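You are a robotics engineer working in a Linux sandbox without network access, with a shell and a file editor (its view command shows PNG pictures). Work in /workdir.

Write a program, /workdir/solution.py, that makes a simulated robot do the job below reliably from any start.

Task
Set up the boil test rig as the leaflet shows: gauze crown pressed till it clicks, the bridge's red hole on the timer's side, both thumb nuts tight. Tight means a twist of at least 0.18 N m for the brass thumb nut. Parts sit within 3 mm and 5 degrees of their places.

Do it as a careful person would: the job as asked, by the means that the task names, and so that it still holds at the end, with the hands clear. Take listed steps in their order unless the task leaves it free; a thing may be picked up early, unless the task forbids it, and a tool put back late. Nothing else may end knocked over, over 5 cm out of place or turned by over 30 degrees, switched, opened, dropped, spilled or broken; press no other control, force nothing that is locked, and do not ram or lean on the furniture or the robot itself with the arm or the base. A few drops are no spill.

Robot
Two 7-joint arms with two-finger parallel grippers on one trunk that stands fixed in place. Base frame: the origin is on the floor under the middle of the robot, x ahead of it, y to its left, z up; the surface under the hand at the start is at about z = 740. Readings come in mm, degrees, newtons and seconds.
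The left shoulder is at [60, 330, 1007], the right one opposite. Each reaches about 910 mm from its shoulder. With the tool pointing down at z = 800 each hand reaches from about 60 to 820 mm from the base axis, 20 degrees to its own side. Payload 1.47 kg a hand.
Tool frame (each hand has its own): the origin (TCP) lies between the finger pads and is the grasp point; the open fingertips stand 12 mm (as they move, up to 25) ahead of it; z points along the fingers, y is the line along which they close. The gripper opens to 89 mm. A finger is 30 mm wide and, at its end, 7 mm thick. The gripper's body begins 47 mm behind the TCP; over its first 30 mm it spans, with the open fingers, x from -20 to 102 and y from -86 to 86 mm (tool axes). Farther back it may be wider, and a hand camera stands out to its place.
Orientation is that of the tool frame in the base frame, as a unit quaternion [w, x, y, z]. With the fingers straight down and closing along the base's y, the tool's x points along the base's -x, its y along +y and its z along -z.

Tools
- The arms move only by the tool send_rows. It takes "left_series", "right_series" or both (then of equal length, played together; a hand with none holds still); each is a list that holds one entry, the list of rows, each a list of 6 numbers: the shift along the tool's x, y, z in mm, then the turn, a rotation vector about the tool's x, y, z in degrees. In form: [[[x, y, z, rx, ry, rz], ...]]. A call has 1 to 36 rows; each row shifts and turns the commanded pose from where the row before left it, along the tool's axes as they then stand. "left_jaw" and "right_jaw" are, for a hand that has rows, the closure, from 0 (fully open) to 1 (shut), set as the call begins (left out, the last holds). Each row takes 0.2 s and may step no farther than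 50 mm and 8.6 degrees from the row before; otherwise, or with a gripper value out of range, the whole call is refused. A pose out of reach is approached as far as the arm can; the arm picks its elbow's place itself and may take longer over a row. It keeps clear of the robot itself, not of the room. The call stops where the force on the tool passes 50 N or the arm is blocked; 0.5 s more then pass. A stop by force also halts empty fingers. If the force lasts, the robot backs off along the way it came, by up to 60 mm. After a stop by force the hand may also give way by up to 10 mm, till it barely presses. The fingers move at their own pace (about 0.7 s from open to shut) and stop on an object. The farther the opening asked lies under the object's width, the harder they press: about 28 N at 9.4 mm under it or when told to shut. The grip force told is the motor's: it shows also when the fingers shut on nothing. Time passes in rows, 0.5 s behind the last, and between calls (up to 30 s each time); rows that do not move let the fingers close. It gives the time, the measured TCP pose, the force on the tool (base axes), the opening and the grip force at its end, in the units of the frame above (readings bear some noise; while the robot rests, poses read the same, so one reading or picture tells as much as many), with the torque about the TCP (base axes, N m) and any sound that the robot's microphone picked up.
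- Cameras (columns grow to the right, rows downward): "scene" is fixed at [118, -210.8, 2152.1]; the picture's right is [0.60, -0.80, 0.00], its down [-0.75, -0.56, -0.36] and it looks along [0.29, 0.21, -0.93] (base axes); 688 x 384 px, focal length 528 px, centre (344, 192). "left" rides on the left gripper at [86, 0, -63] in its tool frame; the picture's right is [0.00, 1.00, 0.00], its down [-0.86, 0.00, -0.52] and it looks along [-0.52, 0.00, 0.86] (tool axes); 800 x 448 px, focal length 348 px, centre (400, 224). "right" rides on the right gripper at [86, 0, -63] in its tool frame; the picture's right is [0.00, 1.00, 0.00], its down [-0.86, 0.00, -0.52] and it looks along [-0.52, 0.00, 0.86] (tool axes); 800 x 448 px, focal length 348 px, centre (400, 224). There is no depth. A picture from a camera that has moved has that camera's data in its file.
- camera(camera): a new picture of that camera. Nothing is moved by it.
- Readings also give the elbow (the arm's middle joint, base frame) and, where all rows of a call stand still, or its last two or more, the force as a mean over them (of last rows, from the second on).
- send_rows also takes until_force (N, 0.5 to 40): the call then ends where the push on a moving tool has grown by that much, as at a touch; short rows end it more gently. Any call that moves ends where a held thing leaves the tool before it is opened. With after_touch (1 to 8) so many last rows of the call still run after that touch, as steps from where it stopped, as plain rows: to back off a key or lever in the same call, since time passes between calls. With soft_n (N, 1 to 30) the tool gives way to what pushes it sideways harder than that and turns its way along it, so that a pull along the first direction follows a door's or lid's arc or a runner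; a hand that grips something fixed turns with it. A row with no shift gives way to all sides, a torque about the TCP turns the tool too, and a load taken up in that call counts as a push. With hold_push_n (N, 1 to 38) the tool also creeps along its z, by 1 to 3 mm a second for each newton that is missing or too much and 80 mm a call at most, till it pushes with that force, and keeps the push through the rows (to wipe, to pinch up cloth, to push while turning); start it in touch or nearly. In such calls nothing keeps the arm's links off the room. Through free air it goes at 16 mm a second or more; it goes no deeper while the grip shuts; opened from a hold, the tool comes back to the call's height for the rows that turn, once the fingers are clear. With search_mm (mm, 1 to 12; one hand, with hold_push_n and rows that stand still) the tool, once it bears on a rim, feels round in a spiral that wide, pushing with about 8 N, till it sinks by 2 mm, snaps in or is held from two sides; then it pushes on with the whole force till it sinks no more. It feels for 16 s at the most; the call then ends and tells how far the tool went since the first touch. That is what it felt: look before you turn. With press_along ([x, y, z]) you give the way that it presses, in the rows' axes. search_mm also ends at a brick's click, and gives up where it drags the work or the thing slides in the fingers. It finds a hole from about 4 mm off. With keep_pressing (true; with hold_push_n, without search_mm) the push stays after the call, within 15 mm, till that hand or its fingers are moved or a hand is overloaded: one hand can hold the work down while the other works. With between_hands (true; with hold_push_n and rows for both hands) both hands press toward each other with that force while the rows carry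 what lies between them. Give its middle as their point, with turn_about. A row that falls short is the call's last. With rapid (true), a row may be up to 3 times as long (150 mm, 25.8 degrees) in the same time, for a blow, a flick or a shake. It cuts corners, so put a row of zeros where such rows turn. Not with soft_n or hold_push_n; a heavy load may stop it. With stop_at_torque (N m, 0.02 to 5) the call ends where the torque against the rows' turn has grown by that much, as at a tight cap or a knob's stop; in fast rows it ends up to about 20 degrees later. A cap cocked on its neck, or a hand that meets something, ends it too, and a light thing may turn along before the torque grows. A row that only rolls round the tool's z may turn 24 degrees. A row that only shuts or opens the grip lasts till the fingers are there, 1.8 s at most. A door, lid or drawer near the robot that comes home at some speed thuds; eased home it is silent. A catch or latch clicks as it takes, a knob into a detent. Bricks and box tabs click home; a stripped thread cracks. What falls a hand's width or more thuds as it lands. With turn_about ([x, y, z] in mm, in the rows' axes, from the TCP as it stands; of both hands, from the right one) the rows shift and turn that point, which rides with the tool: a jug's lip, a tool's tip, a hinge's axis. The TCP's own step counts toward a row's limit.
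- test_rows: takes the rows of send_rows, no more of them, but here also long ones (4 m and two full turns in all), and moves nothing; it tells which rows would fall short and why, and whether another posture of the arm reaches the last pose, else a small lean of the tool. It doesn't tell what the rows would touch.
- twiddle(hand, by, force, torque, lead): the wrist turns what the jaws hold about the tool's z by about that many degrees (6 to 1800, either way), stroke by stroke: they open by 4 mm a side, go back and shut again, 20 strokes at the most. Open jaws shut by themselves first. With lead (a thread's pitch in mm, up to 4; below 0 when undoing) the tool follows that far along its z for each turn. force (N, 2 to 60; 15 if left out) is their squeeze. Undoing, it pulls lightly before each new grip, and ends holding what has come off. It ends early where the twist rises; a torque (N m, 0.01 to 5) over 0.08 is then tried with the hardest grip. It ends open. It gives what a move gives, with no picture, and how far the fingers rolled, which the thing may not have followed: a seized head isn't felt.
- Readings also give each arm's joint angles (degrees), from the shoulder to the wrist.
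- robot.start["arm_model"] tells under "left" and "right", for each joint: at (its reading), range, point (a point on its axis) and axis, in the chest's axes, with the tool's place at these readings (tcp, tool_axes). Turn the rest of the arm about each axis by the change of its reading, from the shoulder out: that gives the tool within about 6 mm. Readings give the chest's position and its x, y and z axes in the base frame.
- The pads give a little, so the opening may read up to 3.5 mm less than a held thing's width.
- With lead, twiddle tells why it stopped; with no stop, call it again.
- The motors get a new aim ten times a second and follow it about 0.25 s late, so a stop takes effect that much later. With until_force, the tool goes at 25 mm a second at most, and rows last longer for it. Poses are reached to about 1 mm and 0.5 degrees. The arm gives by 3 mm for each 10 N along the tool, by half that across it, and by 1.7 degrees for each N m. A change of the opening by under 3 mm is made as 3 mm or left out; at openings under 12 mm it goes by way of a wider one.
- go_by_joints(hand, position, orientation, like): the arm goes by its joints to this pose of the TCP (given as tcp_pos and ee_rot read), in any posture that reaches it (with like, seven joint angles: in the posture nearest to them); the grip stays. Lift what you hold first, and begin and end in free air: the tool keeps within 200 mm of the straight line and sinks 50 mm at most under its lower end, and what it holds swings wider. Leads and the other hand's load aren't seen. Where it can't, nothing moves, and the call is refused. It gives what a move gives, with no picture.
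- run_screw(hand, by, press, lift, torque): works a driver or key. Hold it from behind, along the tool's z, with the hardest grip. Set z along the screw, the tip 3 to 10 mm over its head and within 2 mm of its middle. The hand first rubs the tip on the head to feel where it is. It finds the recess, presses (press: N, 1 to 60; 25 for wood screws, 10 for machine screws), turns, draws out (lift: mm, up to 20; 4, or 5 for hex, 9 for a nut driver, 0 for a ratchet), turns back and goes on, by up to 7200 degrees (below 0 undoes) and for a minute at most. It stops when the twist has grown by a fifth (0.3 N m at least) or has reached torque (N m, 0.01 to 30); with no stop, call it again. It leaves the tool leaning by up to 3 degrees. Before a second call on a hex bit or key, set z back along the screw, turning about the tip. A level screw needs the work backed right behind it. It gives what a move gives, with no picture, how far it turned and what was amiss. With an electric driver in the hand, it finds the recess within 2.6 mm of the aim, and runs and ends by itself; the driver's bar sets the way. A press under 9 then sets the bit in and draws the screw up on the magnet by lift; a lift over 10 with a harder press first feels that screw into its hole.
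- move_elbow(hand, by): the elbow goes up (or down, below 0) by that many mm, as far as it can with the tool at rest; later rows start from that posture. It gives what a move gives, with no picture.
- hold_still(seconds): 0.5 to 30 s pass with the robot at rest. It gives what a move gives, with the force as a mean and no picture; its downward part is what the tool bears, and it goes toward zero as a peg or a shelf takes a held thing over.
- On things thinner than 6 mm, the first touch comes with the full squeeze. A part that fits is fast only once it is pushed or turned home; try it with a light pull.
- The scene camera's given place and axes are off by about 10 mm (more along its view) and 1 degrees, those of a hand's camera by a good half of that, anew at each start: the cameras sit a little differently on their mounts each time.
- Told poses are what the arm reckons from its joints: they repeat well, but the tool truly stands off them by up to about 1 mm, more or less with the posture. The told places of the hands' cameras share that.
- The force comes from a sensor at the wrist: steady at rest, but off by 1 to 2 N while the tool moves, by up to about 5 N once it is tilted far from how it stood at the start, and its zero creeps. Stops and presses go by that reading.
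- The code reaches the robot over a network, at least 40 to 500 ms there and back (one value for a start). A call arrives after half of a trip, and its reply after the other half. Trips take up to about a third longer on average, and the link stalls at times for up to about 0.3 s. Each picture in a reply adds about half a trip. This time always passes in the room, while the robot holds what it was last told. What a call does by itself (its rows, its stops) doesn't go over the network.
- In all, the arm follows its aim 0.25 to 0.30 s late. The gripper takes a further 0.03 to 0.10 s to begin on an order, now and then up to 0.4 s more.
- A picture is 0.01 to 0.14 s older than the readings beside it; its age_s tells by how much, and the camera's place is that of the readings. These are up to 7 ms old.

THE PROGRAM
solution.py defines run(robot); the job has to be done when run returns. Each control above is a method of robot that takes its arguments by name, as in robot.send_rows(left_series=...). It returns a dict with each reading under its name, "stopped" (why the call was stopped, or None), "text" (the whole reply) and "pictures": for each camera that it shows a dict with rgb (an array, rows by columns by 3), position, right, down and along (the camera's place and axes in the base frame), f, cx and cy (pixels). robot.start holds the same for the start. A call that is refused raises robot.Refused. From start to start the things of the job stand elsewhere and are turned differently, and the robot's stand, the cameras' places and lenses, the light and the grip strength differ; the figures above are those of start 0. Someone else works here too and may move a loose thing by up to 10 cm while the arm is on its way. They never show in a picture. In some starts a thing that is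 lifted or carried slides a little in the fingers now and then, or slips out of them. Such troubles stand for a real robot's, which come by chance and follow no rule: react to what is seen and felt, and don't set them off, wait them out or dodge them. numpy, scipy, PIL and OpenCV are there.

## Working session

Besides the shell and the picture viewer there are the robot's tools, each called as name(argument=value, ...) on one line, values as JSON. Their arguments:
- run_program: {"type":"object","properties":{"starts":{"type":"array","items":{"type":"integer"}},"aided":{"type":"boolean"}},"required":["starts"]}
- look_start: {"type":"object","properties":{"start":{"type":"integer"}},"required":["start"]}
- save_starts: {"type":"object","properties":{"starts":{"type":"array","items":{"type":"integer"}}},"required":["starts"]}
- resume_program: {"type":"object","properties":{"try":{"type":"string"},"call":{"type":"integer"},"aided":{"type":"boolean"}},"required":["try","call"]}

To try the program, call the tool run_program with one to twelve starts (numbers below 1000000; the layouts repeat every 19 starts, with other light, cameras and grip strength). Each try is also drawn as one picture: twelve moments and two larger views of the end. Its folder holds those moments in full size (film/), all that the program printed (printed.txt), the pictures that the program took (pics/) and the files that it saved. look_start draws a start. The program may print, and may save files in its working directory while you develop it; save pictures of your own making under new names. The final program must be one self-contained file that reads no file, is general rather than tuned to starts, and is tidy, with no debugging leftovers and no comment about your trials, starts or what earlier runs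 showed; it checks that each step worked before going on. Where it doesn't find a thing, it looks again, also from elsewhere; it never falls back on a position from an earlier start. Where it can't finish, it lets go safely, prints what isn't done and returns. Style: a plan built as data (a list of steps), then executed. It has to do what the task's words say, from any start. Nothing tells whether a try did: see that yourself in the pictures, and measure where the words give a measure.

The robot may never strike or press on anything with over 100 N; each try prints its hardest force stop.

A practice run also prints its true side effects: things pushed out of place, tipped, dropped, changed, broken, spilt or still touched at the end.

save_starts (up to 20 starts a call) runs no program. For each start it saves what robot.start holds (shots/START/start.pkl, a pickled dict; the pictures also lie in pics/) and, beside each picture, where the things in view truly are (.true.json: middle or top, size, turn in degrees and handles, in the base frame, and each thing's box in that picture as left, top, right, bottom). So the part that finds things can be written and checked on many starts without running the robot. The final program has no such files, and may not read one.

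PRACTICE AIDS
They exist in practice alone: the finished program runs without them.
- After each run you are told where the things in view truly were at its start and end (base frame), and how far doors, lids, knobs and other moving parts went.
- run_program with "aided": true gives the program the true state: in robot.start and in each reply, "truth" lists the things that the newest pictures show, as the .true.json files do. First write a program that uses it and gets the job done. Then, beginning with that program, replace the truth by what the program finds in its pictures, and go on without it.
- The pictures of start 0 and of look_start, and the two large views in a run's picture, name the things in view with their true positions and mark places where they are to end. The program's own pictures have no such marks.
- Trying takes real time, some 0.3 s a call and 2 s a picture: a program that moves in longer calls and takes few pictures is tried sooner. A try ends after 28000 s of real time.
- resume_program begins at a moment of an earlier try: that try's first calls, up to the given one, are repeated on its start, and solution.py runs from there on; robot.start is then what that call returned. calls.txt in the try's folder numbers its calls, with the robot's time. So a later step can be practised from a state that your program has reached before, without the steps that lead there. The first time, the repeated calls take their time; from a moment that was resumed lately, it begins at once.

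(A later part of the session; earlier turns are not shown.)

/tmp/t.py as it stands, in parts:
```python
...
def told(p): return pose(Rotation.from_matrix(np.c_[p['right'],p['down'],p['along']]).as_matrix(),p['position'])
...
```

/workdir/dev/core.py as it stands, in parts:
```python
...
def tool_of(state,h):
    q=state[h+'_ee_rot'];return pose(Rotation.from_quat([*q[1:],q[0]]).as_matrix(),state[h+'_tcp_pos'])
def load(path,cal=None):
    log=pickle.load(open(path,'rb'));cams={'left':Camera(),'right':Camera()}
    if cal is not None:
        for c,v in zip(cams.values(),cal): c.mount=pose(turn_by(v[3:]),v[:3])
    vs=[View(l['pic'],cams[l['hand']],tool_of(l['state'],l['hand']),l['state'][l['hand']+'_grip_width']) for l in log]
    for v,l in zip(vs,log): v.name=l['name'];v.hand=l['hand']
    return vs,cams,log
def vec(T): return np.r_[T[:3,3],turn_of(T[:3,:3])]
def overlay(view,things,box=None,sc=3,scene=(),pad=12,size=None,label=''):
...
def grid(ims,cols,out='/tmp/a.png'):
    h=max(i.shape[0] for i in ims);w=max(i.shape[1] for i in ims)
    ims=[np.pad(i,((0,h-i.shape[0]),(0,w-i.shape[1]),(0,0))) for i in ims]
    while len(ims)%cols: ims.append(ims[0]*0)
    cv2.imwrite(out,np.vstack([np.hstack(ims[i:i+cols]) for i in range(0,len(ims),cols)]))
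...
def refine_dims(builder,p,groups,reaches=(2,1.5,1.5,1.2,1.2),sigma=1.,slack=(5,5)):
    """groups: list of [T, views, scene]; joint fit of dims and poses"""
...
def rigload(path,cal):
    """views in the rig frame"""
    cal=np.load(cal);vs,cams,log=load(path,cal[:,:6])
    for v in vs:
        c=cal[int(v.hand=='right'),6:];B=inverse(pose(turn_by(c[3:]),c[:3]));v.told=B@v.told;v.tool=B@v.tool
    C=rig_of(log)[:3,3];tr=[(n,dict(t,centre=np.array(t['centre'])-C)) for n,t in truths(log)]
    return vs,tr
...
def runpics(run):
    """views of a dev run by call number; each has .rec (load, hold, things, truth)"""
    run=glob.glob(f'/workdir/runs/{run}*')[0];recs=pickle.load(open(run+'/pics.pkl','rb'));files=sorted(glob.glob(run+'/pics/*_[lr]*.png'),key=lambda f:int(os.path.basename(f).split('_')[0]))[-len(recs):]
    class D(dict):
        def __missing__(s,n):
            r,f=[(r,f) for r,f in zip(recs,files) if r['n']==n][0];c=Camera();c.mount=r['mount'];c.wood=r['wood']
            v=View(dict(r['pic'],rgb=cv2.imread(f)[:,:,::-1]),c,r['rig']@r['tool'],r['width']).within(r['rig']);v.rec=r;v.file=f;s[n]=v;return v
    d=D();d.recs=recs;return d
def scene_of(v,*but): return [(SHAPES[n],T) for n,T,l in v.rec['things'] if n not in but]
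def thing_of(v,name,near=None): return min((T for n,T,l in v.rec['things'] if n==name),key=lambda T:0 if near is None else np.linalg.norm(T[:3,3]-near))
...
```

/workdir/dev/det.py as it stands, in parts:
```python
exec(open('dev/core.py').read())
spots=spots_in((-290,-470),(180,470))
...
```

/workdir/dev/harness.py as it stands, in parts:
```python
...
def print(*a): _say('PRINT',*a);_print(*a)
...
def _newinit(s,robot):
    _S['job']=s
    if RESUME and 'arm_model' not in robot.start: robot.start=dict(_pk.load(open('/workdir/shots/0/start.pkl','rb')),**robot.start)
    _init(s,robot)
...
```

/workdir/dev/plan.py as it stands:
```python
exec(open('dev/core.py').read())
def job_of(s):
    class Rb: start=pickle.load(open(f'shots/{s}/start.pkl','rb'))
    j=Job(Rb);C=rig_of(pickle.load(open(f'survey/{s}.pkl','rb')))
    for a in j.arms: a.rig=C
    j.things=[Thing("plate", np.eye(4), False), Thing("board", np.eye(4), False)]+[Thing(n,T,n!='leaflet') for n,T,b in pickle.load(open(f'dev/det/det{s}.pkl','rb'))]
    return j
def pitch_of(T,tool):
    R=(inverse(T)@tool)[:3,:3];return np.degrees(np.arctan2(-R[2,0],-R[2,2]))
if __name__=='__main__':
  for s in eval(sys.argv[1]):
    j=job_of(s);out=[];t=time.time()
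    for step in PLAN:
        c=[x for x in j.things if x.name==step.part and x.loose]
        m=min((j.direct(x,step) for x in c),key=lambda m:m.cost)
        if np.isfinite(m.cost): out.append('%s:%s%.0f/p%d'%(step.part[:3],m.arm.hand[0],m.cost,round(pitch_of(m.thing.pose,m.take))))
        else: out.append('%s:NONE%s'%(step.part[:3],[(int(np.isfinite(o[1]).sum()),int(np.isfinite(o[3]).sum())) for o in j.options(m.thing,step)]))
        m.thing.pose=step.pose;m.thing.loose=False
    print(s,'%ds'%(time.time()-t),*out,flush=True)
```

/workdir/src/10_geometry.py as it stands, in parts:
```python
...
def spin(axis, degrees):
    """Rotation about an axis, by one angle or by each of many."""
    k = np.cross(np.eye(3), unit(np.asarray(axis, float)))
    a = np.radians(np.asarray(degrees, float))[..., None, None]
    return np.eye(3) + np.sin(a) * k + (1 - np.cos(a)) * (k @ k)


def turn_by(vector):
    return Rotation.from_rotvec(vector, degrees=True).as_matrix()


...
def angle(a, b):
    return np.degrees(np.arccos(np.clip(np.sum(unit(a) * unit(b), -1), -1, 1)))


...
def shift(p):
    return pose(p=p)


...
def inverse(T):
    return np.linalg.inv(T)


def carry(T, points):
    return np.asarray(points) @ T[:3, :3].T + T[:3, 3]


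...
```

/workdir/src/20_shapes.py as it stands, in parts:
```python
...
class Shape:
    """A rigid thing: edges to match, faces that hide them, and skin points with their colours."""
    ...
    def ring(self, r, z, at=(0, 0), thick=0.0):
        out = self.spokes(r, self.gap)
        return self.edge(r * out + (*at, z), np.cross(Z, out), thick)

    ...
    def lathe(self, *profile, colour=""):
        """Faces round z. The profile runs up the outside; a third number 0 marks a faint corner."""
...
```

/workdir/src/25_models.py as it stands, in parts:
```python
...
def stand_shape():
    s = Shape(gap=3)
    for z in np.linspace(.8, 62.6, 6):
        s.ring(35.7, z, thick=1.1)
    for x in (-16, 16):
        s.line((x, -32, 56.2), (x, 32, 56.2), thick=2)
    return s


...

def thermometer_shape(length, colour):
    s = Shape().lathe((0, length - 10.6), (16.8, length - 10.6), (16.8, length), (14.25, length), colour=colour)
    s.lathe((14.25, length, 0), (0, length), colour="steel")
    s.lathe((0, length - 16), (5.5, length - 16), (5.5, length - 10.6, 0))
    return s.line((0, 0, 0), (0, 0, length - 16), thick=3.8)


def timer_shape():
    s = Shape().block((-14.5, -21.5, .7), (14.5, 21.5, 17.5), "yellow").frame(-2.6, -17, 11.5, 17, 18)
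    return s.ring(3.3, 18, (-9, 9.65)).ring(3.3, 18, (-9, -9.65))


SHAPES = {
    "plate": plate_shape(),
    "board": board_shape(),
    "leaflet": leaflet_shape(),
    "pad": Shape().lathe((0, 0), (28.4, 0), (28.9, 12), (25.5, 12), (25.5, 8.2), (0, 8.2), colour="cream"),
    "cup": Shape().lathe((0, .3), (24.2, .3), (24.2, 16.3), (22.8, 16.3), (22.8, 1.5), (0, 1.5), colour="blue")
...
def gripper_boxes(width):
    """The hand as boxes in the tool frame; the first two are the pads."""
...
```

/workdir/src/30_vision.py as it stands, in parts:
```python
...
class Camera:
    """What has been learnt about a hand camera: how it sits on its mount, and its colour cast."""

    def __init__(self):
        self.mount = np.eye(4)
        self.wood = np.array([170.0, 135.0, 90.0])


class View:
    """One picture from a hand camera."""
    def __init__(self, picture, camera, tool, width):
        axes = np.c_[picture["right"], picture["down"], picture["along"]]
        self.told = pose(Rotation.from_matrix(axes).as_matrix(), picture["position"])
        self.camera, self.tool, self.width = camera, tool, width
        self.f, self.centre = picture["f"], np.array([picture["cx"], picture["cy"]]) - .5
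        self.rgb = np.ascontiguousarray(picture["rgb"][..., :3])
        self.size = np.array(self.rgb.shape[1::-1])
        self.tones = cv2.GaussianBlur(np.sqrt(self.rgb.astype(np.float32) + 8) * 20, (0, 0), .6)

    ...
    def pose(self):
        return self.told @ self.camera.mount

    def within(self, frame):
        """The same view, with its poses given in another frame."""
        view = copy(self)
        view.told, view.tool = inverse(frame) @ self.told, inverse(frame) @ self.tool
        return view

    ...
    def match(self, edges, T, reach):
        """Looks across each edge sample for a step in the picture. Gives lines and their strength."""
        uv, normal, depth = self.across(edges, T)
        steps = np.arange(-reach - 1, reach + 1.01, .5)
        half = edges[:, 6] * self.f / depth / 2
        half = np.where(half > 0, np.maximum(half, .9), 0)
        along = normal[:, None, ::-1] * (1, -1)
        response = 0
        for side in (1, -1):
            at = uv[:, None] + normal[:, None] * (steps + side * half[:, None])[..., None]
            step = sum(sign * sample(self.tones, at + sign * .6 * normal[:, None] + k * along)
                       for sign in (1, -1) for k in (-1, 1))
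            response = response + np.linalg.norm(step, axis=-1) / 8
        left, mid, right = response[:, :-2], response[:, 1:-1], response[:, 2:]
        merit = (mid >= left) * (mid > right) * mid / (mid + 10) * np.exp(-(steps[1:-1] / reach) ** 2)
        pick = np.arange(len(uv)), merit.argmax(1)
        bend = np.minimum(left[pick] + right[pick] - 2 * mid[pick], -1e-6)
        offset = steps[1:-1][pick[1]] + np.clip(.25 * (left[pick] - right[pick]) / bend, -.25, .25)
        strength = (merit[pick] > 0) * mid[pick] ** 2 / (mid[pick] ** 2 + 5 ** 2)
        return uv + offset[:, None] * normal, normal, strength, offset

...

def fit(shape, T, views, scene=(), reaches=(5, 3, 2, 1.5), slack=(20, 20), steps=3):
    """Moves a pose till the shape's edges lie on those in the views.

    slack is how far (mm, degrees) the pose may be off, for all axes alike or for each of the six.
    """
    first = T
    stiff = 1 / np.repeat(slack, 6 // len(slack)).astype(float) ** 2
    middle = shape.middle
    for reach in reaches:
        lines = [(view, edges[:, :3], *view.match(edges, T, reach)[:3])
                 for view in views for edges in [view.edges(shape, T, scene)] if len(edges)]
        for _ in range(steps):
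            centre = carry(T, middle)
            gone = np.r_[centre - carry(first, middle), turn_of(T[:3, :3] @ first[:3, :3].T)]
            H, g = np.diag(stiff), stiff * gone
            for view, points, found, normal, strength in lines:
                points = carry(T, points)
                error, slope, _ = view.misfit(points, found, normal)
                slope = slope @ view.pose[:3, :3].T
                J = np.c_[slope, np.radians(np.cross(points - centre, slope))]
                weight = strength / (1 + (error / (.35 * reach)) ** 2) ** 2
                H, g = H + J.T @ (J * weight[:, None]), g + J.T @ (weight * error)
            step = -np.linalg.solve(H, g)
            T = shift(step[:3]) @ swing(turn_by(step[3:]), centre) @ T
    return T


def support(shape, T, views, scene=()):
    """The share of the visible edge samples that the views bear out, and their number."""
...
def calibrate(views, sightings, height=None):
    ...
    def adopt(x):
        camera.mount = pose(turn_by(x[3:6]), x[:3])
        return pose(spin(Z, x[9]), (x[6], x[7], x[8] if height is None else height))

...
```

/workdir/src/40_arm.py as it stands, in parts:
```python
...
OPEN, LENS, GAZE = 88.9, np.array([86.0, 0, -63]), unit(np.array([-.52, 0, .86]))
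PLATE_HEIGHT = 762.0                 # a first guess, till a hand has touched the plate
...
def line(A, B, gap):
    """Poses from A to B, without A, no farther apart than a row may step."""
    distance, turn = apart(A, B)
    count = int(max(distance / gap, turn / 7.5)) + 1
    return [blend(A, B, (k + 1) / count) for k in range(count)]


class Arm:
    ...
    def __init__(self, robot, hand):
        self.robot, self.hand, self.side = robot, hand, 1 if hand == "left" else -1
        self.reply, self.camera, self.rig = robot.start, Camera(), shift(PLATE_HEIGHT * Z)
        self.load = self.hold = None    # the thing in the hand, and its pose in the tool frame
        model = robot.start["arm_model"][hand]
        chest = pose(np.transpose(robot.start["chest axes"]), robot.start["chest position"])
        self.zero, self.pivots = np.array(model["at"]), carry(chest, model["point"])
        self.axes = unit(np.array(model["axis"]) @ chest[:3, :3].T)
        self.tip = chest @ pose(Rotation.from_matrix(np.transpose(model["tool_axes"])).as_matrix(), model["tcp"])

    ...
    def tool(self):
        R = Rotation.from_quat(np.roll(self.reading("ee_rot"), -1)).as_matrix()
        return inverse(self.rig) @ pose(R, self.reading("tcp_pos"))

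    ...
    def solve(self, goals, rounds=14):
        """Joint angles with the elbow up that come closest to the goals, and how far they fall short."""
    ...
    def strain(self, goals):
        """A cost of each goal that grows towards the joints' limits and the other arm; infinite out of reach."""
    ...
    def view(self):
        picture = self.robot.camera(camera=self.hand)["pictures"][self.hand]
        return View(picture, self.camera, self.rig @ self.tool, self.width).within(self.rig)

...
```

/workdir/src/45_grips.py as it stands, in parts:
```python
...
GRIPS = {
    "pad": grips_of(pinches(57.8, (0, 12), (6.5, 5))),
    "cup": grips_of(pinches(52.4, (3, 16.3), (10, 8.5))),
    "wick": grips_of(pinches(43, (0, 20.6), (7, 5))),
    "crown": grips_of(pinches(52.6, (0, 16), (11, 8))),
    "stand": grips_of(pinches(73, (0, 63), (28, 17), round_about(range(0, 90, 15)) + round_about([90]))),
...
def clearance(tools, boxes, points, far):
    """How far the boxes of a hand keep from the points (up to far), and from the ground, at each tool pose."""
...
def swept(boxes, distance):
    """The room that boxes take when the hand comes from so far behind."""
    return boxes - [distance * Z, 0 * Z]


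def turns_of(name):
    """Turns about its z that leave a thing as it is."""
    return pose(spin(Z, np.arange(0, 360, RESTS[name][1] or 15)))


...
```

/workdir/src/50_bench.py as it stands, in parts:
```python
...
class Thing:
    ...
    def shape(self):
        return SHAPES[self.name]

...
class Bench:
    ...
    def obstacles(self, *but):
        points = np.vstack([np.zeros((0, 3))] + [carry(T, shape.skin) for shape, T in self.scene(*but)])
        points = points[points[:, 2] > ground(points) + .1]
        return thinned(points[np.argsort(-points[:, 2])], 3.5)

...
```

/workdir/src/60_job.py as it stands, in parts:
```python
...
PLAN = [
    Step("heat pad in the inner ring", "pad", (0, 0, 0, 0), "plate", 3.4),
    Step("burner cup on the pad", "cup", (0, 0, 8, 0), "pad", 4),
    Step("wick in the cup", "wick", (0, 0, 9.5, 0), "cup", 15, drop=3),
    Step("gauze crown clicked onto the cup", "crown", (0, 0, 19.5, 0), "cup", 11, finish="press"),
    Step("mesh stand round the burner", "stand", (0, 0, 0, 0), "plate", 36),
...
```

View /tmp/a.png

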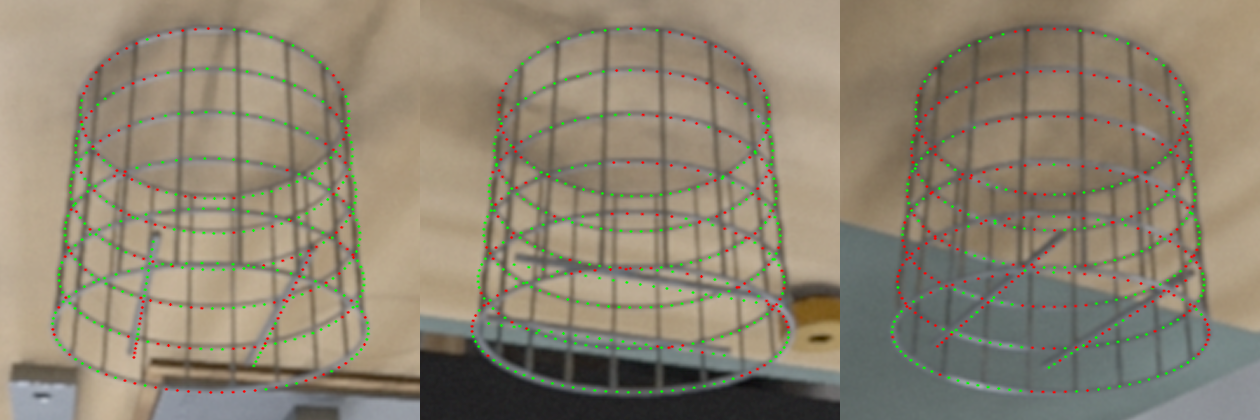

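```bash
cd /workdir; cp -r src /tmp/src_v1; python3 - <<'E'
import re
p='src/30_vision.py';s=open(p).read()
s=s.replace('''    def __init__(self):
        self.mount = np.eye(4)
''','''    def __init__(self, picture, tool):
        axes = Rotation.from_matrix(np.c_[picture["right"], picture["down"], picture["along"]]).as_matrix()
        self.mount = self.told = inverse(tool) @ pose(axes, picture["position"])
''')
s=s.replace('''        axes = np.c_[picture["right"], picture["down"], picture["along"]]
        self.told = pose(Rotation.from_matrix(axes).as_matrix(), picture["position"])
        self.camera, self.tool''','''        self.camera, self.tool''')
s=s.replace("return self.told @ self.camera.mount","return self.tool @ self.camera.mount")
s=s.replace("view.told, view.tool = inverse(frame) @ self.told, inverse(frame) @ self.tool","view.tool = inverse(frame) @ self.tool")
s=s.replace("camera.mount = pose(turn_by(x[3:6]), x[:3])","camera.mount = camera.told @ pose(turn_by(x[3:6]), x[:3])")
s=s.replace('''        response = 0
        for side in (1, -1):''','''        response = 1
        for side in (1, -1):''').replace("response = response + np.linalg.norm(step, axis=-1) / 8","response = response * np.sqrt(np.linalg.norm(step, axis=-1) / 4)")
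s=s.replace('''slack=(20, 20), steps=3):
    """Moves a pose till the shape's edges lie on those in the views.

    slack is how far (mm, degrees) the pose may be off, for all axes alike or for each of the six.
''','''slack=(20, 20), steps=3, pivot=None):
    """Moves a pose till the shape's edges lie on those in the views.

    slack is how far (mm, degrees) the pose may be off at the pivot, for all axes alike or for each of the six.
''').replace("    middle = shape.middle\n","    middle = shape.middle if pivot is None else carry(inverse(T), pivot)\n")
open(p,'w').write(s)
p='src/40_arm.py';s=open(p).read()
s=s.replace('''        self.reply, self.camera, self.rig = robot.start, Camera(), shift(PLATE_HEIGHT * Z)
''','''        self.reply, self.rig = robot.start, shift(PLATE_HEIGHT * Z)
        self.camera = Camera(robot.start["pictures"][hand], self.rig @ self.tool)
''').replace("return View(picture, self.camera, self.rig @ self.tool, self.width).within(self.rig)","return View(picture, self.camera, self.tool, self.width)")
open(p,'w').write(s)
p='dev/core.py';s=open(p).read()
s=s.replace('''    log=pickle.load(open(path,'rb'));cams={'left':Camera(),'right':Camera()}
    if cal is not None:
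        for c,v in zip(cams.values(),cal): c.mount=pose(turn_by(v[3:]),v[:3])
    vs=[View(l['pic'],cams[l['hand']],tool_of(l['state'],l['hand']),l['state'][l['hand']+'_grip_width']) for l in log]
''','''    log=pickle.load(open(path,'rb'));cams={l['hand']:Camera(l['pic'],tool_of(l['state'],l['hand'])) for l in log[:2]}
    if cal is not None:
        for c,v in zip(cams.values(),cal): c.mount=c.told@pose(turn_by(v[3:]),v[:3])
    vs=[View(l['pic'],cams[l['hand']],Camera(l['pic'],np.eye(4)).told@inverse(cams[l['hand']].told),l['state'][l['hand']+'_grip_width']) for l in log]
''').replace("v.told=B@v.told;","")
s=s.replace('''c=Camera();c.mount=r['mount'];c.wood=r['wood']
            v=View(dict(r['pic'],rgb=cv2.imread(f)[:,:,::-1]),c,r['rig']@r['tool'],r['width']).within(r['rig']);''','''c=Camera(r['pic'],r['rig']@r['tool']);c.mount=r['mount'];c.wood=r['wood'];tool=r['tool']
            if int(os.path.basename(run)[:3])<12:
                M,B={'right':([81.53,-2.65,-69.05,-24.65,-23.67,87.51],[.76,-.74,.32,.05,.05,-.27]),'left':([88.71,1.06,-65.96,-24.6,-24.8,87.39],[.31,-.16,-.03,-.13,.01,.16])}[r['hand']]
                c.mount=pose(turn_by(M[3:]),M[:3]);tool=pose(turn_by(B[3:]),B[:3])@tool
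            v=View(dict(r['pic'],rgb=cv2.imread(f)[:,:,::-1]),c,tool,r['width']);''')
open(p,'w').write(s)
E
cat > /tmp/t5.py <<'E'
exec(open('dev/core.py').read())
E=runpics('011')
def st(r=35.7,r5=35.7,z0=.8,z1=13.16,z2=25.52,z3=37.88,z4=50.24,z5=62.6,x=16,zc=56.2,t=1.1,t5=1.1):
    s=Shape(gap=3)
    for z in (z0,z1,z2,z3,z4): s.ring(r,z,thick=t)
    s.ring(r5,z5,thick=t5)
    for a in (-x,x): s.line((a,-32,zc),(a,32,zc),thick=2)
    return s
T=thing_of(E[165],'stand');T0=pose(spin(Z,1),[-85,300,-10]);S=SHAPES['stand']
G=[]
for ns,T in (((159,161,163,165),T0),((177,179),pose(spin(Z,179.2),[.3,-.4,0]))):
    vs=[E[n] for n in ns];sc=scene_of(vs[-1],'stand');T=fit(S,T,vs,sc,(3,2,1.5),(2,2,.03,.01,.01,3));print(vec(T),support(S,T,vs,sc));G.append([T,vs,sc])
p=refine_dims(st,dict(r=35.7,r5=35.7,z0=.8,z1=13.16,z2=25.52,z3=37.88,z4=50.24,z5=62.6,x=16,zc=56.2),G,reaches=(3,2,2,1.5,1.5,1.2),slack=(2,2,.003,.01,.01,3))
for g in G: print(vec(g[0]),support(st(**p),*g))
for t,t5 in((1.1,1.1),(1.5,1.5),(1.1,2),(2,2)): print(t,t5,[support(st(**p,t=t,t5=t5),*g)[0].round(3) for g in G])
grid([overlay(E[n],[(st(**p),G[0][0])],size=440) for n in (161,163,165)],3)
E
OMP_NUM_THREADS=1 python3 /tmp/t5.py; cat /tmp/plan.txt
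```

```text
[-84.95 300.01 -10.05   0.    -0.     1.2 ] (np.float64(0.4662025595669361), 1968)
[  0.52  -0.25   0.01   0.     0.   178.9 ] (np.float64(0.4558960547740342), 935)
support 0.500 {'r': 35.55, 'r5': 35.47, 'z0': 0.33, 'z1': 12.82, 'z2': 25.27, 'z3': 37.63, 'z4': 49.98, 'z5': 62.5, 'x': 15.96, 'zc': 56.21}
[-85.13 300.08 -10.05   0.     0.     1.03] (np.float64(0.5161441889687309), 1944)
[  0.53  -0.     0.01   0.     0.   178.89] (np.float64(0.45548248431744426), 922)
1.1 1.1 [np.float64(0.516), np.float64(0.455)]
1.5 1.5 [np.float64(0.501), np.float64(0.452)]
1.1 2 [np.float64(0.508), np.float64(0.441)]
2 2 [np.float64(0.451), np.float64(0.417)]
0 18s pad:l6/p8 cup:l6/p14 wic:l2/p4 cro:l1/p0 sta:l0/p0 pot:r1/p14 lid:r2/p-8 scr:r5/p0 scr:l3/p-14 pos:r4/p-22 pos:r1/p-4 bri:l3/p0 nut:l1/p0 nut:r2/p0 blu:NONE[(0, 29), (0, 41)] red:r1/p-14 tim:l4/p22
```

```bash
cd /workdir; sed -i 's/np.linspace(.8, 62.6, 6)/np.linspace(.4, 62.5, 6)/; s/s.ring(35.7, z, thick=1.1)/s.ring(35.55, z, thick=1.1)/' src/25_models.py; cat > /tmp/t6.py <<'E'
exec(open('dev/core.py').read())
E=runpics('011')
def th(L,r=16.8,h=10.6,c=1.5,rc=15.3,rf=14.1,zf=0.,hub=5.5,hz=16,t=3.3,tip=3.5):
    s=Shape().lathe((0,L-h),(r,L-h),(r,L-c),(rc,L,0),(rf,L+zf),colour='blue').lathe((rf,L+zf,0),(0,L+zf))
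    s.lathe((0,L-hz),(hub,L-hz),(hub,L-h,0)).line((0,0,tip),(0,0,L-hz),thick=t)
    return s
G=[];sc=[]
for ns,name,L in(((393,395,398,401),'blue',94),((418,420,423,425),'red',116)):
    ns=[r['n'] for r in E.recs if ns[0]-1<=r['n']<=ns[-1]];print(ns)
    vs=[E[n] for n in ns];T=thing_of(vs[-1],name);sc=scene_of(vs[-1],name);S=th(L);T=fit(S,T,vs,sc,(3,2,1.5),(2,2));print(vec(T),support(S,T,vs,sc),support(SHAPES[name],T,vs,sc))
    G.append([T,vs,sc])
for n in (405,407): 
    v=E[n];T=fit(th(94),v.tool@v.rec['hold'],[v],(),(5,3,2,1.5),(1,1));G.append([T,[v],()])
p=refine_dims(lambda **k:th(94,**k),dict(r=16.8,h=10.6,c=1.5,rf=14.1,hub=5.5,hz=16),[G[0],G[2],G[3]],slack=(.5,1))
q=refine_dims(lambda **k:th(116,**k),dict(r=16.8,h=10.6,c=1.5,rf=14.1,hub=5.5,hz=16),[G[1]],slack=(1,1))
for t in (2.8,3.1,3.4,3.7,4.):print(t,[support(th(L,**p,t=t),*g)[0].round(3) for g,L in zip(G,(94,116,94,94))])
grid([overlay(G[0][1][0],[(th(94,**p),G[0][0])],size=400),overlay(G[1][1][0],[(th(116,**q),G[1][0])],size=400),overlay(G[1][1][3],[(th(116,**q),G[1][0])],size=400),overlay(E[407],[(th(94,**p),G[3][0])],size=400)],4)
E
OMP_NUM_THREADS=1 python3 /tmp/t6.py; cat /tmp/plan.txt
```

```text
[393, 395, 398, 401]
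[ -11.15 -339.18  -10.03    0.59    0.16   -0.1 ] (np.float64(0.7159510939283114), 531) (np.float64(0.6417584297382465), 551)
[418, 421, 423, 425]
[ 131.2  -347.79   -8.99  104.31   31.91 -106.4 ] (np.float64(0.41239038415013535), 649) (np.float64(0.42092543971346075), 693)
support 0.825 {'r': 16.94, 'h': 10.93, 'c': 1.18, 'rf': 14.09, 'hub': 5.5, 'hz': 16.0}
support 0.482 {'r': 16.55, 'h': 10.91, 'c': 1.97, 'rf': 14.11, 'hub': 5.83, 'hz': 16.74}
2.8 [np.float64(0.789), np.float64(0.455), np.float64(0.816), np.float64(0.761)]
3.1 [np.float64(0.791), np.float64(0.453), np.float64(0.833), np.float64(0.766)]
3.4 [np.float64(0.79), np.float64(0.449), np.float64(0.834), np.float64(0.781)]
3.7 [np.float64(0.791), np.float64(0.441), np.float64(0.833), np.float64(0.785)]
4.0 [np.float64(0.792), np.float64(0.434), np.float64(0.83), np.float64(0.789)]
0 18s pad:l6/p8 cup:l6/p14 wic:l2/p4 cro:l1/p0 sta:l0/p0 pot:r1/p14 lid:r2/p-8 scr:r5/p0 scr:l3/p-14 pos:r4/p-22 pos:r1/p-4 bri:l3/p0 nut:l1/p0 nut:r2/p0 blu:NONE[(0, 29), (0, 41)] red:r1/p-14 tim:l4/p22
1 20s pad:r5/p-4 cup:l2/p0 wic:l2/p-4 cro:l2/p4 sta:l0/p4 pot:l1/p8 lid:r2/p8 scr:l2/p0 scr:NONE[(24, 166), (6, 191)] pos:l2/p-4 pos:r1/p0 bri:l3/p0 nut:l1/p0 nut:l2/p0 blu:r11/p-60 red:r5/p32 tim:l8/p22
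```

View /tmp/a.png

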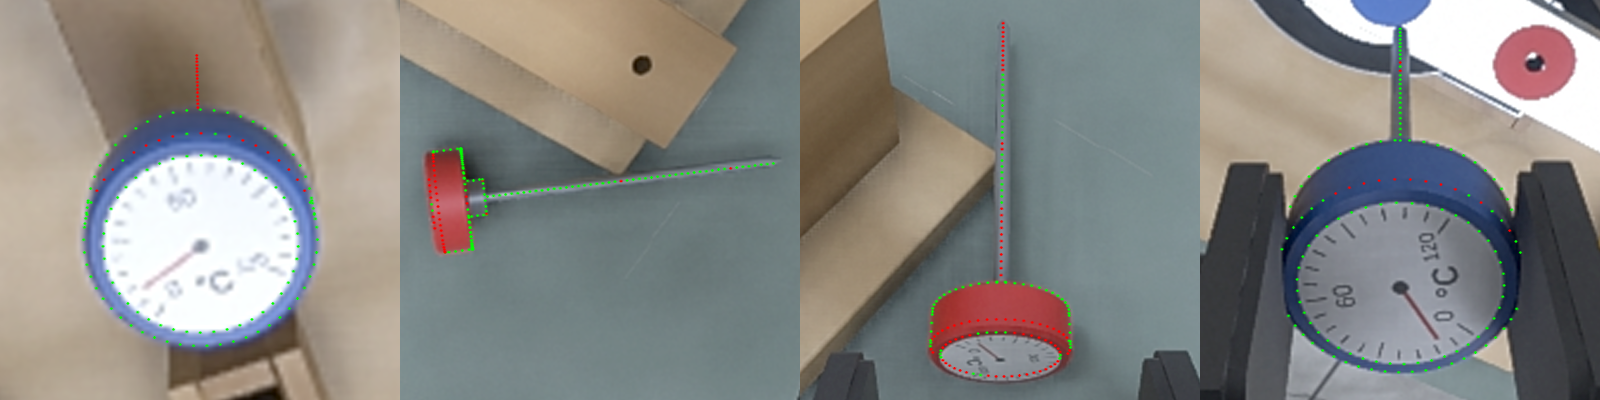

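```bash
cd /workdir; cat >> /tmp/t6.py <<'E'
print('--')
for zf in (0,-.5,-1,-1.5,.5):
  for c,rc in ((1.2,15.8),(1.6,15.4)):
    k=dict(r=16.95,h=10.95,c=c,rc=rc,rf=14.1,zf=zf,t=3.4);o=[]
    for g,L in zip(G,(94,116,94,94)):
        S=th(L,**k);T=fit(S,g[0],g[1],g[2],(2,1.5,1.5),(1,1));o.append(support(S,T,g[1],g[2])[0].round(3))
    print(zf,c,*o)
E
OMP_NUM_THREADS=1 python3 /tmp/t6.py | sed -n '/--/,$p'; sleep 200; cat /tmp/plan.txt
```

```text
--
0 1.2 0.794 0.549 0.836 0.793
0 1.6 0.782 0.509 0.79 0.722
-0.5 1.2 0.768 0.483 0.695 0.719
-0.5 1.6 0.78 0.467 0.795 0.759
-1 1.2 0.676 0.485 0.631 0.604
-1 1.6 0.727 0.464 0.641 0.644
-1.5 1.2 0.638 0.475 0.604 0.573
-1.5 1.6 0.654 0.453 0.61 0.575
0.5 1.2 0.77 0.582 0.774 0.695
0.5 1.6 0.73 0.561 0.669 0.637
0 18s pad:l6/p8 cup:l6/p14 wic:l2/p4 cro:l1/p0 sta:l0/p0 pot:r1/p14 lid:r2/p-8 scr:r5/p0 scr:l3/p-14 pos:r4/p-22 pos:r1/p-4 bri:l3/p0 nut:l1/p0 nut:r2/p0 blu:NONE[(0, 29), (0, 41)] red:r1/p-14 tim:l4/p22
1 20s pad:r5/p-4 cup:l2/p0 wic:l2/p-4 cro:l2/p4 sta:l0/p4 pot:l1/p8 lid:r2/p8 scr:l2/p0 scr:NONE[(24, 166), (6, 191)] pos:l2/p-4 pos:r1/p0 bri:l3/p0 nut:l1/p0 nut:l2/p0 blu:r11/p-60 red:r5/p32 tim:l8/p22
2 18s pad:l2/p0 cup:l2/p4 wic:l2/p-4 cro:l1/p-4 sta:l0/p-4 pot:r1/p0 lid:r2/p8 scr:r3/p-14 scr:l3/p-22 pos:r2/p-14 pos:r1/p0 bri:r3/p0 nut:l1/p0 nut:r3/p0 blu:NONE[(0, 34), (0, 34)] red:r1/p-14 tim:r6/p22
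3 15s pad:r2/p0 cup:l2/p-4 wic:l2/p-4 cro:l2/p8 sta:l1/p-8 pot:r1/p-4 lid:r2/p8 scr:l8/p45 scr:NONE[(0, 195), (2, 165)] pos:r2/p-8 pos:r1/p0 bri:r3/p0 nut:l1/p0 nut:r1/p0 blu:NONE[(0, 41), (0, 29)] red:r1/p-8 tim:l5/p22
4 14s pad:r2/p0 cup:r3/p0 wic:l3/p-14 cro:l2/p-8 sta:l2/p14 pot:r1/p8 lid:r1/p8 scr:r2/p0 scr:l2/p0 pos:r1/p-8 pos:r1/p0 bri:r3/p0 nut:r2/p0 nut:r2/p0 blu:r1/p-4 red:r1/p-4 tim:NONE[(48, 0), (0, 1)]
5 18s pad:r3/p8 cup:l3/p8 wic:l2/p0 cro:l2/p-8 sta:l1/p4 pot:r2/p14 lid:r3/p14 scr:r2/p0 scr:l2/p0 pos:r1/p4 pos:r1/p4 bri:r3/p0 nut:r1/p0 nut:r6/p2 blu:r8/p45 red:r0/p0 tim:NONE[(64, 0), (0, 1)]
6 14s pad:l2/p4 cup:l2/p0 wic:r12/p-14 cro:l1/p0 sta:l0/p4 pot:r1/p-4 lid:r2/p8 scr:l2/p0 scr:l4/p22 pos:r3/p-14 pos:r1/p0 bri:l3/p0 nut:l1/p0 nut:r4/p0 blu:r7/p32 red:r1/p-8 tim:r5/p22
8 20s pad:r2/p0 cup:l3/p8 wic:r9/p-8 cro:r2/p4 sta:l1/p8 pot:l2/p-8 lid:r2/p8 scr:l2/p0 scr:r2/p0 pos:r2/p4 pos:r1/p4 bri:l3/p0 nut:l1/p0 nut:r1/p0 blu:r0/p4 red:NONE[(0, 45), (0, 41)] tim:NONE[(68, 1), (70, 1)]
9 17s pad:r2/p0 cup:r3/p0 wic:l4/p14 cro:r2/p0 sta:l1/p4 pot:r1/p4 lid:r2/p8 scr:r2/p0 scr:l2/p0 pos:r1/p4 pos:r1/p4 bri:r3/p0 nut:l1/p0 nut:r11/p8 blu:r18/p-60 red:r0/p0 tim:NONE[(68, 0), (14, 1)]
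11 11s pad:r5/p-4 cup:l1/p0 wic:l7/p14 cro:l2/p4 sta:l0/p4 pot:l1/p-4 lid:r2/p-8 scr:l2/p0 scr:r2/p0 pos:r4/p-22 pos:r1/p-4 bri:l3/p0 nut:l1/p0 nut:l10/p-8 blu:NONE[(0, 29), (0, 41)] red:r1/p-14 tim:l6/p22
12 12s pad:r2/p0 cup:l3/p-8 wic:l3/p-8 cro:r2/p-4 sta:l2/p-14 pot:r1/p8 lid:r1/p0 scr:r2/p0 scr:l4/p-22 pos:r1/p-8 pos:r1/p0 bri:r3/p0 nut:r2/p0 nut:r20/p14 blu:NONE[(0, 44), (0, 23)] red:r1/p-4 tim:NONE[(55, 0), (0, 1)]
13 19s pad:l2/p4 cup:l3/p8 wic:r11/p-14 cro:l2/p8 sta:l0/p4 pot:l1/p4 lid:r2/p0 scr:l2/p0 scr:r3/p-8 pos:r3/p-14 pos:r1/p0 bri:l3/p0 nut:l1/p0 nut:l2/p0 blu:r1/p-8 red:r8/p60 tim:NONE[(62, 1), (5, 1)]
14 18s pad:r2/p0 cup:r4/p0 wic:l2/p0 cro:l3/p22 sta:l1/p4 pot:r1/p14 lid:r3/p14 scr:r2/p0 scr:l2/p0 pos:r1/p4 pos:r1/p4 bri:l3/p0 nut:l1/p0 nut:r3/p0 blu:NONE[(4, 44), (0, 44)] red:r0/p0 tim:NONE[(70, 0), (38, 1)]
15 22s pad:r3/p8 cup:r2/p4 wic:r4/p4 cro:r2/p0 sta:l1/p4 pot:r1/p14 lid:r2/p14 scr:r2/p0 scr:l2/p0 pos:r1/p4 pos:r1/p4 bri:r3/p4 nut:l1/p0 nut:l22/p-14 blu:r0/p4 red:r8/p60 tim:NONE[(55, 0), (6, 1)]
```

```bash
cd /workdir; tail -3 /tmp/plan.txt; python3 - <<'E'
p='src/25_models.py';s=open(p).read()
a=s.index('def thermometer_shape');b=s.index('def timer_shape')
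s=s[:a]+'''def thermometer_shape(length, colour):
    s = Shape().lathe((0, length - 11), (17, length - 11), (17, length - 1.2), (15.8, length, 0), colour=colour)
    s.lathe((15.8, length, 0), (14.1, length + .15), (0, length + .15), colour="steel")
    s.lathe((0, length - 16), (5.5, length - 16), (5.5, length - 11, 0))
    return s.line((0, 0, 3), (0, 0, length - 16), thick=3.4).lathe((0, 0), (1.7, 4, 0))


'''+s[b:]
open(p,'w').write(s)
import pickle
print(pickle.load(open('shots/0/start.pkl','rb'))['arm_model']['left']['range'])
E
cat > /tmp/t7.py <<'E'
__name__='x';exec(open('dev/plan.py').read())
def why(arm,name,T,grips,obstacles,rise,spread):
    tools = T @ turns_of(name) @ grips.poses[:, None]
    lean = angle(tools[..., :3, 2], -Z);alive=lean<66;out=[alive.sum()]
    ok=np.zeros_like(alive);ok[alive]=np.isfinite(arm.strain(tools[alive]))&np.isfinite(arm.strain(shift(rise*Z)@tools[alive]))
    own = carry(T, SHAPES[name].skin[::len(SHAPES[name].skin) // 500 + 1]);res=np.zeros(alive.shape+(7,))
    for width in np.unique(grips.widths):
        shut, opened = gripper_boxes(width), swept(gripper_boxes(min(width + spread, OPEN)), 40);m=alive&(grips.widths==width)[:,None]
        for k,(boxes, points, lift) in enumerate(((shut[2:], own, 0), (opened, own, 0), (opened, obstacles, 0), (shut, obstacles, min(rise, 40) / 2), (shut, obstacles, min(rise, 40)))):
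            gap,height=clearance(shift(lift * Z) @ tools[m], boxes, points, 8.0);res[m,k]=gap
            if k==2: res[m,5]=height
    res[...,6]=ok;res=res[alive];print(arm.hand,'alive',alive.sum(),'pass own,own,obst,lift,lift,ground,reach',(res>.8).sum(0),'clear',(res[:,:6]>.8).all(1).sum(),'all',(res>.8).all(1).sum())
    return res,tools[alive],np.nonzero(alive)[0]
for s,n in((0,'blue'),(2,'blue'),(3,'blue'),(11,'blue'),(12,'blue'),(8,'red'),(14,'blue')):
    j=job_of(s)
    for st in PLAN:
        t=[x for x in j.things if x.name==st.part and x.loose][0]
        if st.part==n: break
        t.pose=st.pose;t.loose=False
    print(s,n,'dial',carry(t.pose,[0,0,90]).round(),'tip',t.pose[:3,3].round(),end=' ');why(j.arms[0],n,t.pose,GRIPS[n],j.obstacles(t),30,13)
for s in (4,5):
    j=job_of(s)
    for st in PLAN:
        t=[x for x in j.things if x.name==st.part and x.loose][0]
        if st.part=='timer': break
        t.pose=st.pose;t.loose=False
    for a in j.arms:
        res,tools,idx=why(a,'timer',shift(2*Z)@st.pose,GRIPS['timer'],j.obstacles(t),27,9)
        for r,T,i in zip(res,tools,idx):
            if (r[:5]>.8).all(): print('   ',GRIPS['timer'].widths[i],'z',T[:3,2],'x',T[:3,0],r,a.solve(T[None])[0].round())
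E
OMP_NUM_THREADS=1 python3 /tmp/t7.py
```

```text
15 22s pad:r3/p8 cup:r2/p4 wic:r4/p4 cro:r2/p0 sta:l1/p4 pot:r1/p14 lid:r2/p14 scr:r2/p0 scr:l2/p0 pos:r1/p4 pos:r1/p4 bri:r3/p4 nut:l1/p0 nut:l22/p-14 blu:r0/p4 red:r8/p60 tim:NONE[(55, 0), (6, 1)]
16 20s pad:r2/p0 cup:l3/p8 wic:l3/p8 cro:l2/p4 sta:l1/p4 pot:r1/p14 lid:r3/p14 scr:r2/p0 scr:l2/p0 pos:r1/p4 pos:r1/p4 bri:l3/p0 nut:l1/p0 nut:r26/p22 blu:NONE[(0, 44), (0, 44)] red:l12/p32 tim:l6/p22
17 17s pad:l2/p4 cup:l2/p4 wic:l2/p4 cro:l1/p0 sta:l0/p4 pot:r1/p8 lid:r2/p8 scr:r2/p0 scr:NONE[(2, 209), (27, 199)] pos:r2/p-8 pos:r1/p4 bri:l3/p0 nut:l1/p0 nut:r1/p0 blu:NONE[(0, 44), (0, 44)] red:r0/p-4 tim:NONE[(69, 1), (4, 1)]
[[-175.0, 175.0], [-116.0, 118.0], [-175.0, 175.0], [-3.0, 181.0], [-175.0, 175.0], [-95.0, 178.0], [-175.0, 175.0]]
0 blue dial [ -54. -322.   10.] tip [ -55. -412.    9.] right alive 408 pass own,own,obst,lift,lift,ground,reach [404 404   0   1 127 109 258] clear 0 all 0
2 blue dial [ -38. -304.    7.] tip [  52. -299.    8.] right alive 402 pass own,own,obst,lift,lift,ground,reach [397 397   0  16  81  65 198] clear 0 all 0
3 blue dial [  47. -379.    7.] tip [ -41. -361.    7.] right alive 402 pass own,own,obst,lift,lift,ground,reach [397 397  16  42  79 160 151] clear 0 all 0
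11 blue dial [  31. -227.   -4.] tip [  30. -226.   86.] right alive 648 pass own,own,obst,lift,lift,ground,reach [408 408 304 360 385 132 381] clear 5 all 2
12 blue dial [ -50. -328.    9.] tip [ -85. -411.   12.] right alive 408 pass own,own,obst,lift,lift,ground,reach [403 403   0   0  90  96 249] clear 0 all 0
8 red dial [-119. -286.    5.] tip [-207. -276.  -10.] right alive 426 pass own,own,obst,lift,lift,ground,reach [411 411   0 115 353  90 327] clear 0 all 0
14 blue dial [ -40. -310.    7.] tip [  50. -318.    9.] right alive 396 pass own,own,obst,lift,lift,ground,reach [391 391  24  55 144  74 258] clear 8 all 5
right alive 120 pass own,own,obst,lift,lift,ground,reach [120 120  12  24  23  95  90] clear 6 all 0
    43.6 z [ 0.71 -0.   -0.71] x [ 0.71 -0.    0.71] [6.3  4.8  0.8  8.   8.   0.56 0.  ] [[  13.   24.    0.  122. -110.   14.  148.]]
    43.6 z [ 0.71 -0.   -0.71] x [ 0.71 -0.    0.71] [6.3  4.8  0.8  8.   8.   2.95 0.  ] [[  13.   24.    0.  122. -110.   14.  147.]]
    43.6 z [ 0.87 -0.   -0.5 ] x [ 0.5  -0.    0.87] [ 6.3   4.8   0.8   7.04  8.   -1.03  0.  ] [[  22.   23.    0.  134. -110.   40.  167.]]
    43.6 z [ 0.87 -0.   -0.5 ] x [ 0.5  -0.    0.87] [6.3  4.8  0.8  8.   8.   0.62 0.  ] [[  22.   23.    0.  134. -110.   39.  167.]]
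    43.6 z [ 0.37  0.   -0.93] x [-0.93  0.   -0.37] [6.3  4.8  1.19 7.37 7.37 4.78 0.  ] [[  13.   24.    0.  125.  -27.   12. -141.]]
    43.6 z [ 0.37  0.   -0.93] x [-0.93  0.   -0.37] [6.3  4.8  3.11 8.   8.   7.67 0.  ] [[  13.   23.    0.  126.  -27.   12. -141.]]
    43.6 z [ 0.53  0.   -0.85] x [-0.85  0.   -0.53] [6.3  4.8  0.8  8.   8.   2.71 0.  ] [[  9.  24.   0. 123. -84.  12. -89.]]
    43.6 z [ 0.53  0.   -0.85] x [-0.85  0.   -0.53] [6.3  4.8  1.52 8.   8.   5.48 0.  ] [[  9.  24.   0. 124. -83.  12. -90.]]
    43.6 z [ 0.71  0.   -0.71] x [-0.71  0.   -0.71] [6.3  4.8  0.8  8.   8.   0.56 0.  ] [[  14.   24.    0.  122. -110.   14.  -32.]]
    43.6 z [ 0.71  0.   -0.71] x [-0.71  0.   -0.71] [6.3  4.8  0.8  8.   8.   2.95 0.  ] [[  13.   24.    0.  122. -110.   14.  -33.]]
    43.6 z [ 0.87  0.   -0.5 ] x [-0.5   0.   -0.87] [  6.3    4.8    0.8    7.04   8.   -31.54   0.  ] [[  22.   24.    0.  134. -110.   40.  -13.]]
    43.6 z [ 0.87  0.   -0.5 ] x [-0.5   0.   -0.87] [  6.3    4.8    0.8    8.     8.   -29.88   0.  ] [[  22.   23.    0.  134. -110.   39.  -13.]]
left alive 120 pass own,own,obst,lift,lift,ground,reach [120 120  12  24  23  95  40] clear 6 all 6
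    43.6 z [ 0.71 -0.   -0.71] x [ 0.71 -0.    0.71] [6.3  4.8  0.8  8.   8.   0.56 1.  ] [[ 50.  55.   0.  75. -65.  37. 100.]]
    43.6 z [ 0.71 -0.   -0.71] x [ 0.71 -0.    0.71] [6.3  4.8  0.8  8.   8.   2.95 1.  ] [[ 50.  54.   0.  76. -65.  37. 100.]]
    43.6 z [ 0.87 -0.   -0.5 ] x [ 0.5  -0.    0.87] [ 6.3   4.8   0.8   7.04  8.   -1.03  1.  ] [[ 53.  56.   0.  78. -90.  44. 124.]]
    43.6 z [ 0.87 -0.   -0.5 ] x [ 0.5  -0.    0.87] [6.3  4.8  0.8  8.   8.   0.62 1.  ] [[ 53.  56.   0.  78. -90.  44. 124.]]
    43.6 z [ 0.37  0.   -0.93] x [-0.93  0.   -0.37] [6.3  4.8  1.19 7.37 7.37 4.78 1.  ] [[  47.   60.    0.   59.  -22.   48. -120.]]
    43.6 z [ 0.37  0.   -0.93] x [-0.93  0.   -0.37] [6.3  4.8  3.11 8.   8.   7.67 1.  ] [[  47.   60.    0.   59.  -22.   48. -120.]]
    43.6 z [ 0.53  0.   -0.85] x [-0.85  0.   -0.53] [6.3  4.8  0.8  8.   8.   2.71 1.  ] [[  48.   56.    0.   69.  -39.   39. -104.]]
    43.6 z [ 0.53  0.   -0.85] x [-0.85  0.   -0.53] [6.3  4.8  1.52 8.   8.   5.48 1.  ] [[  48.   56.    0.   69.  -39.   39. -104.]]
    43.6 z [ 0.71  0.   -0.71] x [-0.71  0.   -0.71] [6.3  4.8  0.8  8.   8.   0.56 1.  ] [[ 50.  55.   0.  75. -65.  37. -80.]]
    43.6 z [ 0.71  0.   -0.71] x [-0.71  0.   -0.71] [6.3  4.8  0.8  8.   8.   2.95 1.  ] [[ 50.  54.   0.  76. -65.  37. -80.]]
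    43.6 z [ 0.87  0.   -0.5 ] x [-0.5   0.   -0.87] [  6.3    4.8    0.8    7.04   8.   -31.54   1.  ] [[ 53.  56.   0.  78. -90.  44. -56.]]
    43.6 z [ 0.87  0.   -0.5 ] x [-0.5   0.   -0.87] [  6.3    4.8    0.8    8.     8.   -29.88   1.  ] [[ 53.  56.   0.  78. -90.  44. -56.]]
right alive 120 pass own,own,obst,lift,lift,ground,reach [120 120  12  24  23  95  94] clear 6 all 0
    43.6 z [ 0.71 -0.   -0.71] x [ 0.71 -0.    0.71] [6.3  4.8  0.8  8.   8.   0.56 0.  ] [[  20.   11.    0.  142. -110.   21.  156.]]
    43.6 z [ 0.71 -0.   -0.71] x [ 0.71 -0.    0.71] [6.3  4.8  0.8  8.   8.   2.95 0.  ] [[  19.   11.    0.  142. -110.   21.  155.]]
    43.6 z [ 0.87 -0.   -0.5 ] x [ 0.5  -0.    0.87] [ 6.3   4.8   0.8   7.04  8.   -1.03  0.  ] [[  30.   12.    0.  153. -110.   47.  170.]]
    43.6 z [ 0.87 -0.   -0.5 ] x [ 0.5  -0.    0.87] [6.3  4.8  0.8  8.   8.   0.62 0.  ] [[  30.   12.    0.  153. -110.   47.  170.]]
    43.6 z [ 0.37  0.   -0.93] x [-0.93  0.   -0.37] [6.3  4.8  1.19 7.37 7.37 4.78 0.  ] [[  13.   11.    0.  143.  -49.   12. -119.]]
    43.6 z [ 0.37  0.   -0.93] x [-0.93  0.   -0.37] [6.3  4.8  3.11 8.   8.   7.67 0.  ] [[  13.   10.    0.  144.  -48.   12. -120.]]
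    43.6 z [ 0.53  0.   -0.85] x [-0.85  0.   -0.53] [6.3  4.8  0.8  8.   8.   2.71 0.  ] [[  12.   12.    0.  138. -108.   12.  -61.]]
    43.6 z [ 0.53  0.   -0.85] x [-0.85  0.   -0.53] [6.3  4.8  1.52 8.   8.   5.48 0.  ] [[  12.   12.    0.  139. -107.   12.  -63.]]
    43.6 z [ 0.71  0.   -0.71] x [-0.71  0.   -0.71] [6.3  4.8  0.8  8.   8.   0.56 0.  ] [[  20.   11.    0.  142. -110.   21.  -24.]]
    43.6 z [ 0.71  0.   -0.71] x [-0.71  0.   -0.71] [6.3  4.8  0.8  8.   8.   2.95 0.  ] [[  19.   11.    0.  142. -110.   21.  -25.]]
    43.6 z [ 0.87  0.   -0.5 ] x [-0.5   0.   -0.87] [  6.3    4.8    0.8    7.04   8.   -31.54   0.  ] [[  30.   12.    0.  153. -110.   47.  -10.]]
    43.6 z [ 0.87  0.   -0.5 ] x [-0.5   0.   -0.87] [  6.3    4.8    0.8    8.     8.   -29.88   0.  ] [[  30.   12.    0.  153. -110.   47.  -10.]]
left alive 120 pass own,own,obst,lift,lift,ground,reach [120 120  12  24  23  95  80] clear 6 all 6
    43.6 z [ 0.71 -0.   -0.71] x [ 0.71 -0.    0.71] [6.3  4.8  0.8  8.   8.   0.56 1.  ] [[ 58.  44.   0.  92. -71.  39. 113.]]
    43.6 z [ 0.71 -0.   -0.71] x [ 0.71 -0.    0.71] [6.3  4.8  0.8  8.   8.   2.95 1.  ] [[ 58.  44.   0.  93. -70.  39. 113.]]
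    43.6 z [ 0.87 -0.   -0.5 ] x [ 0.5  -0.    0.87] [ 6.3   4.8   0.8   7.04  8.   -1.03  1.  ] [[ 62.  47.   0.  94. -90.  50. 133.]]
    43.6 z [ 0.87 -0.   -0.5 ] x [ 0.5  -0.    0.87] [6.3  4.8  0.8  8.   8.   0.62 1.  ] [[ 62.  47.   0.  94. -90.  50. 133.]]
    43.6 z [ 0.37  0.   -0.93] x [-0.93  0.   -0.37] [6.3  4.8  1.19 7.37 7.37 4.78 1.  ] [[  53.   45.    0.   85.  -28.   40. -107.]]
    43.6 z [ 0.37  0.   -0.93] x [-0.93  0.   -0.37] [6.3  4.8  3.11 8.   8.   7.67 1.  ] [[  53.   45.    0.   85.  -28.   40. -107.]]
    43.6 z [ 0.53  0.   -0.85] x [-0.85  0.   -0.53] [6.3  4.8  0.8  8.   8.   2.71 1.  ] [[ 55.  44.   0.  89. -47.  36. -89.]]
    43.6 z [ 0.53  0.   -0.85] x [-0.85  0.   -0.53] [6.3  4.8  1.52 8.   8.   5.48 1.  ] [[ 55.  44.   0.  90. -47.  37. -89.]]
    43.6 z [ 0.71  0.   -0.71] x [-0.71  0.   -0.71] [6.3  4.8  0.8  8.   8.   0.56 1.  ] [[ 58.  44.   0.  92. -71.  39. -67.]]
    43.6 z [ 0.71  0.   -0.71] x [-0.71  0.   -0.71] [6.3  4.8  0.8  8.   8.   2.95 1.  ] [[ 58.  44.   0.  93. -70.  39. -67.]]
    43.6 z [ 0.87  0.   -0.5 ] x [-0.5   0.   -0.87] [  6.3    4.8    0.8    7.04   8.   -31.54   1.  ] [[ 62.  47.   0.  94. -90.  50. -47.]]
    43.6 z [ 0.87  0.   -0.5 ] x [-0.5   0.   -0.87] [  6.3    4.8    0.8    8.     8.   -29.88   1.  ] [[ 62.  47.   0.  94. -90.  50. -47.]]
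```

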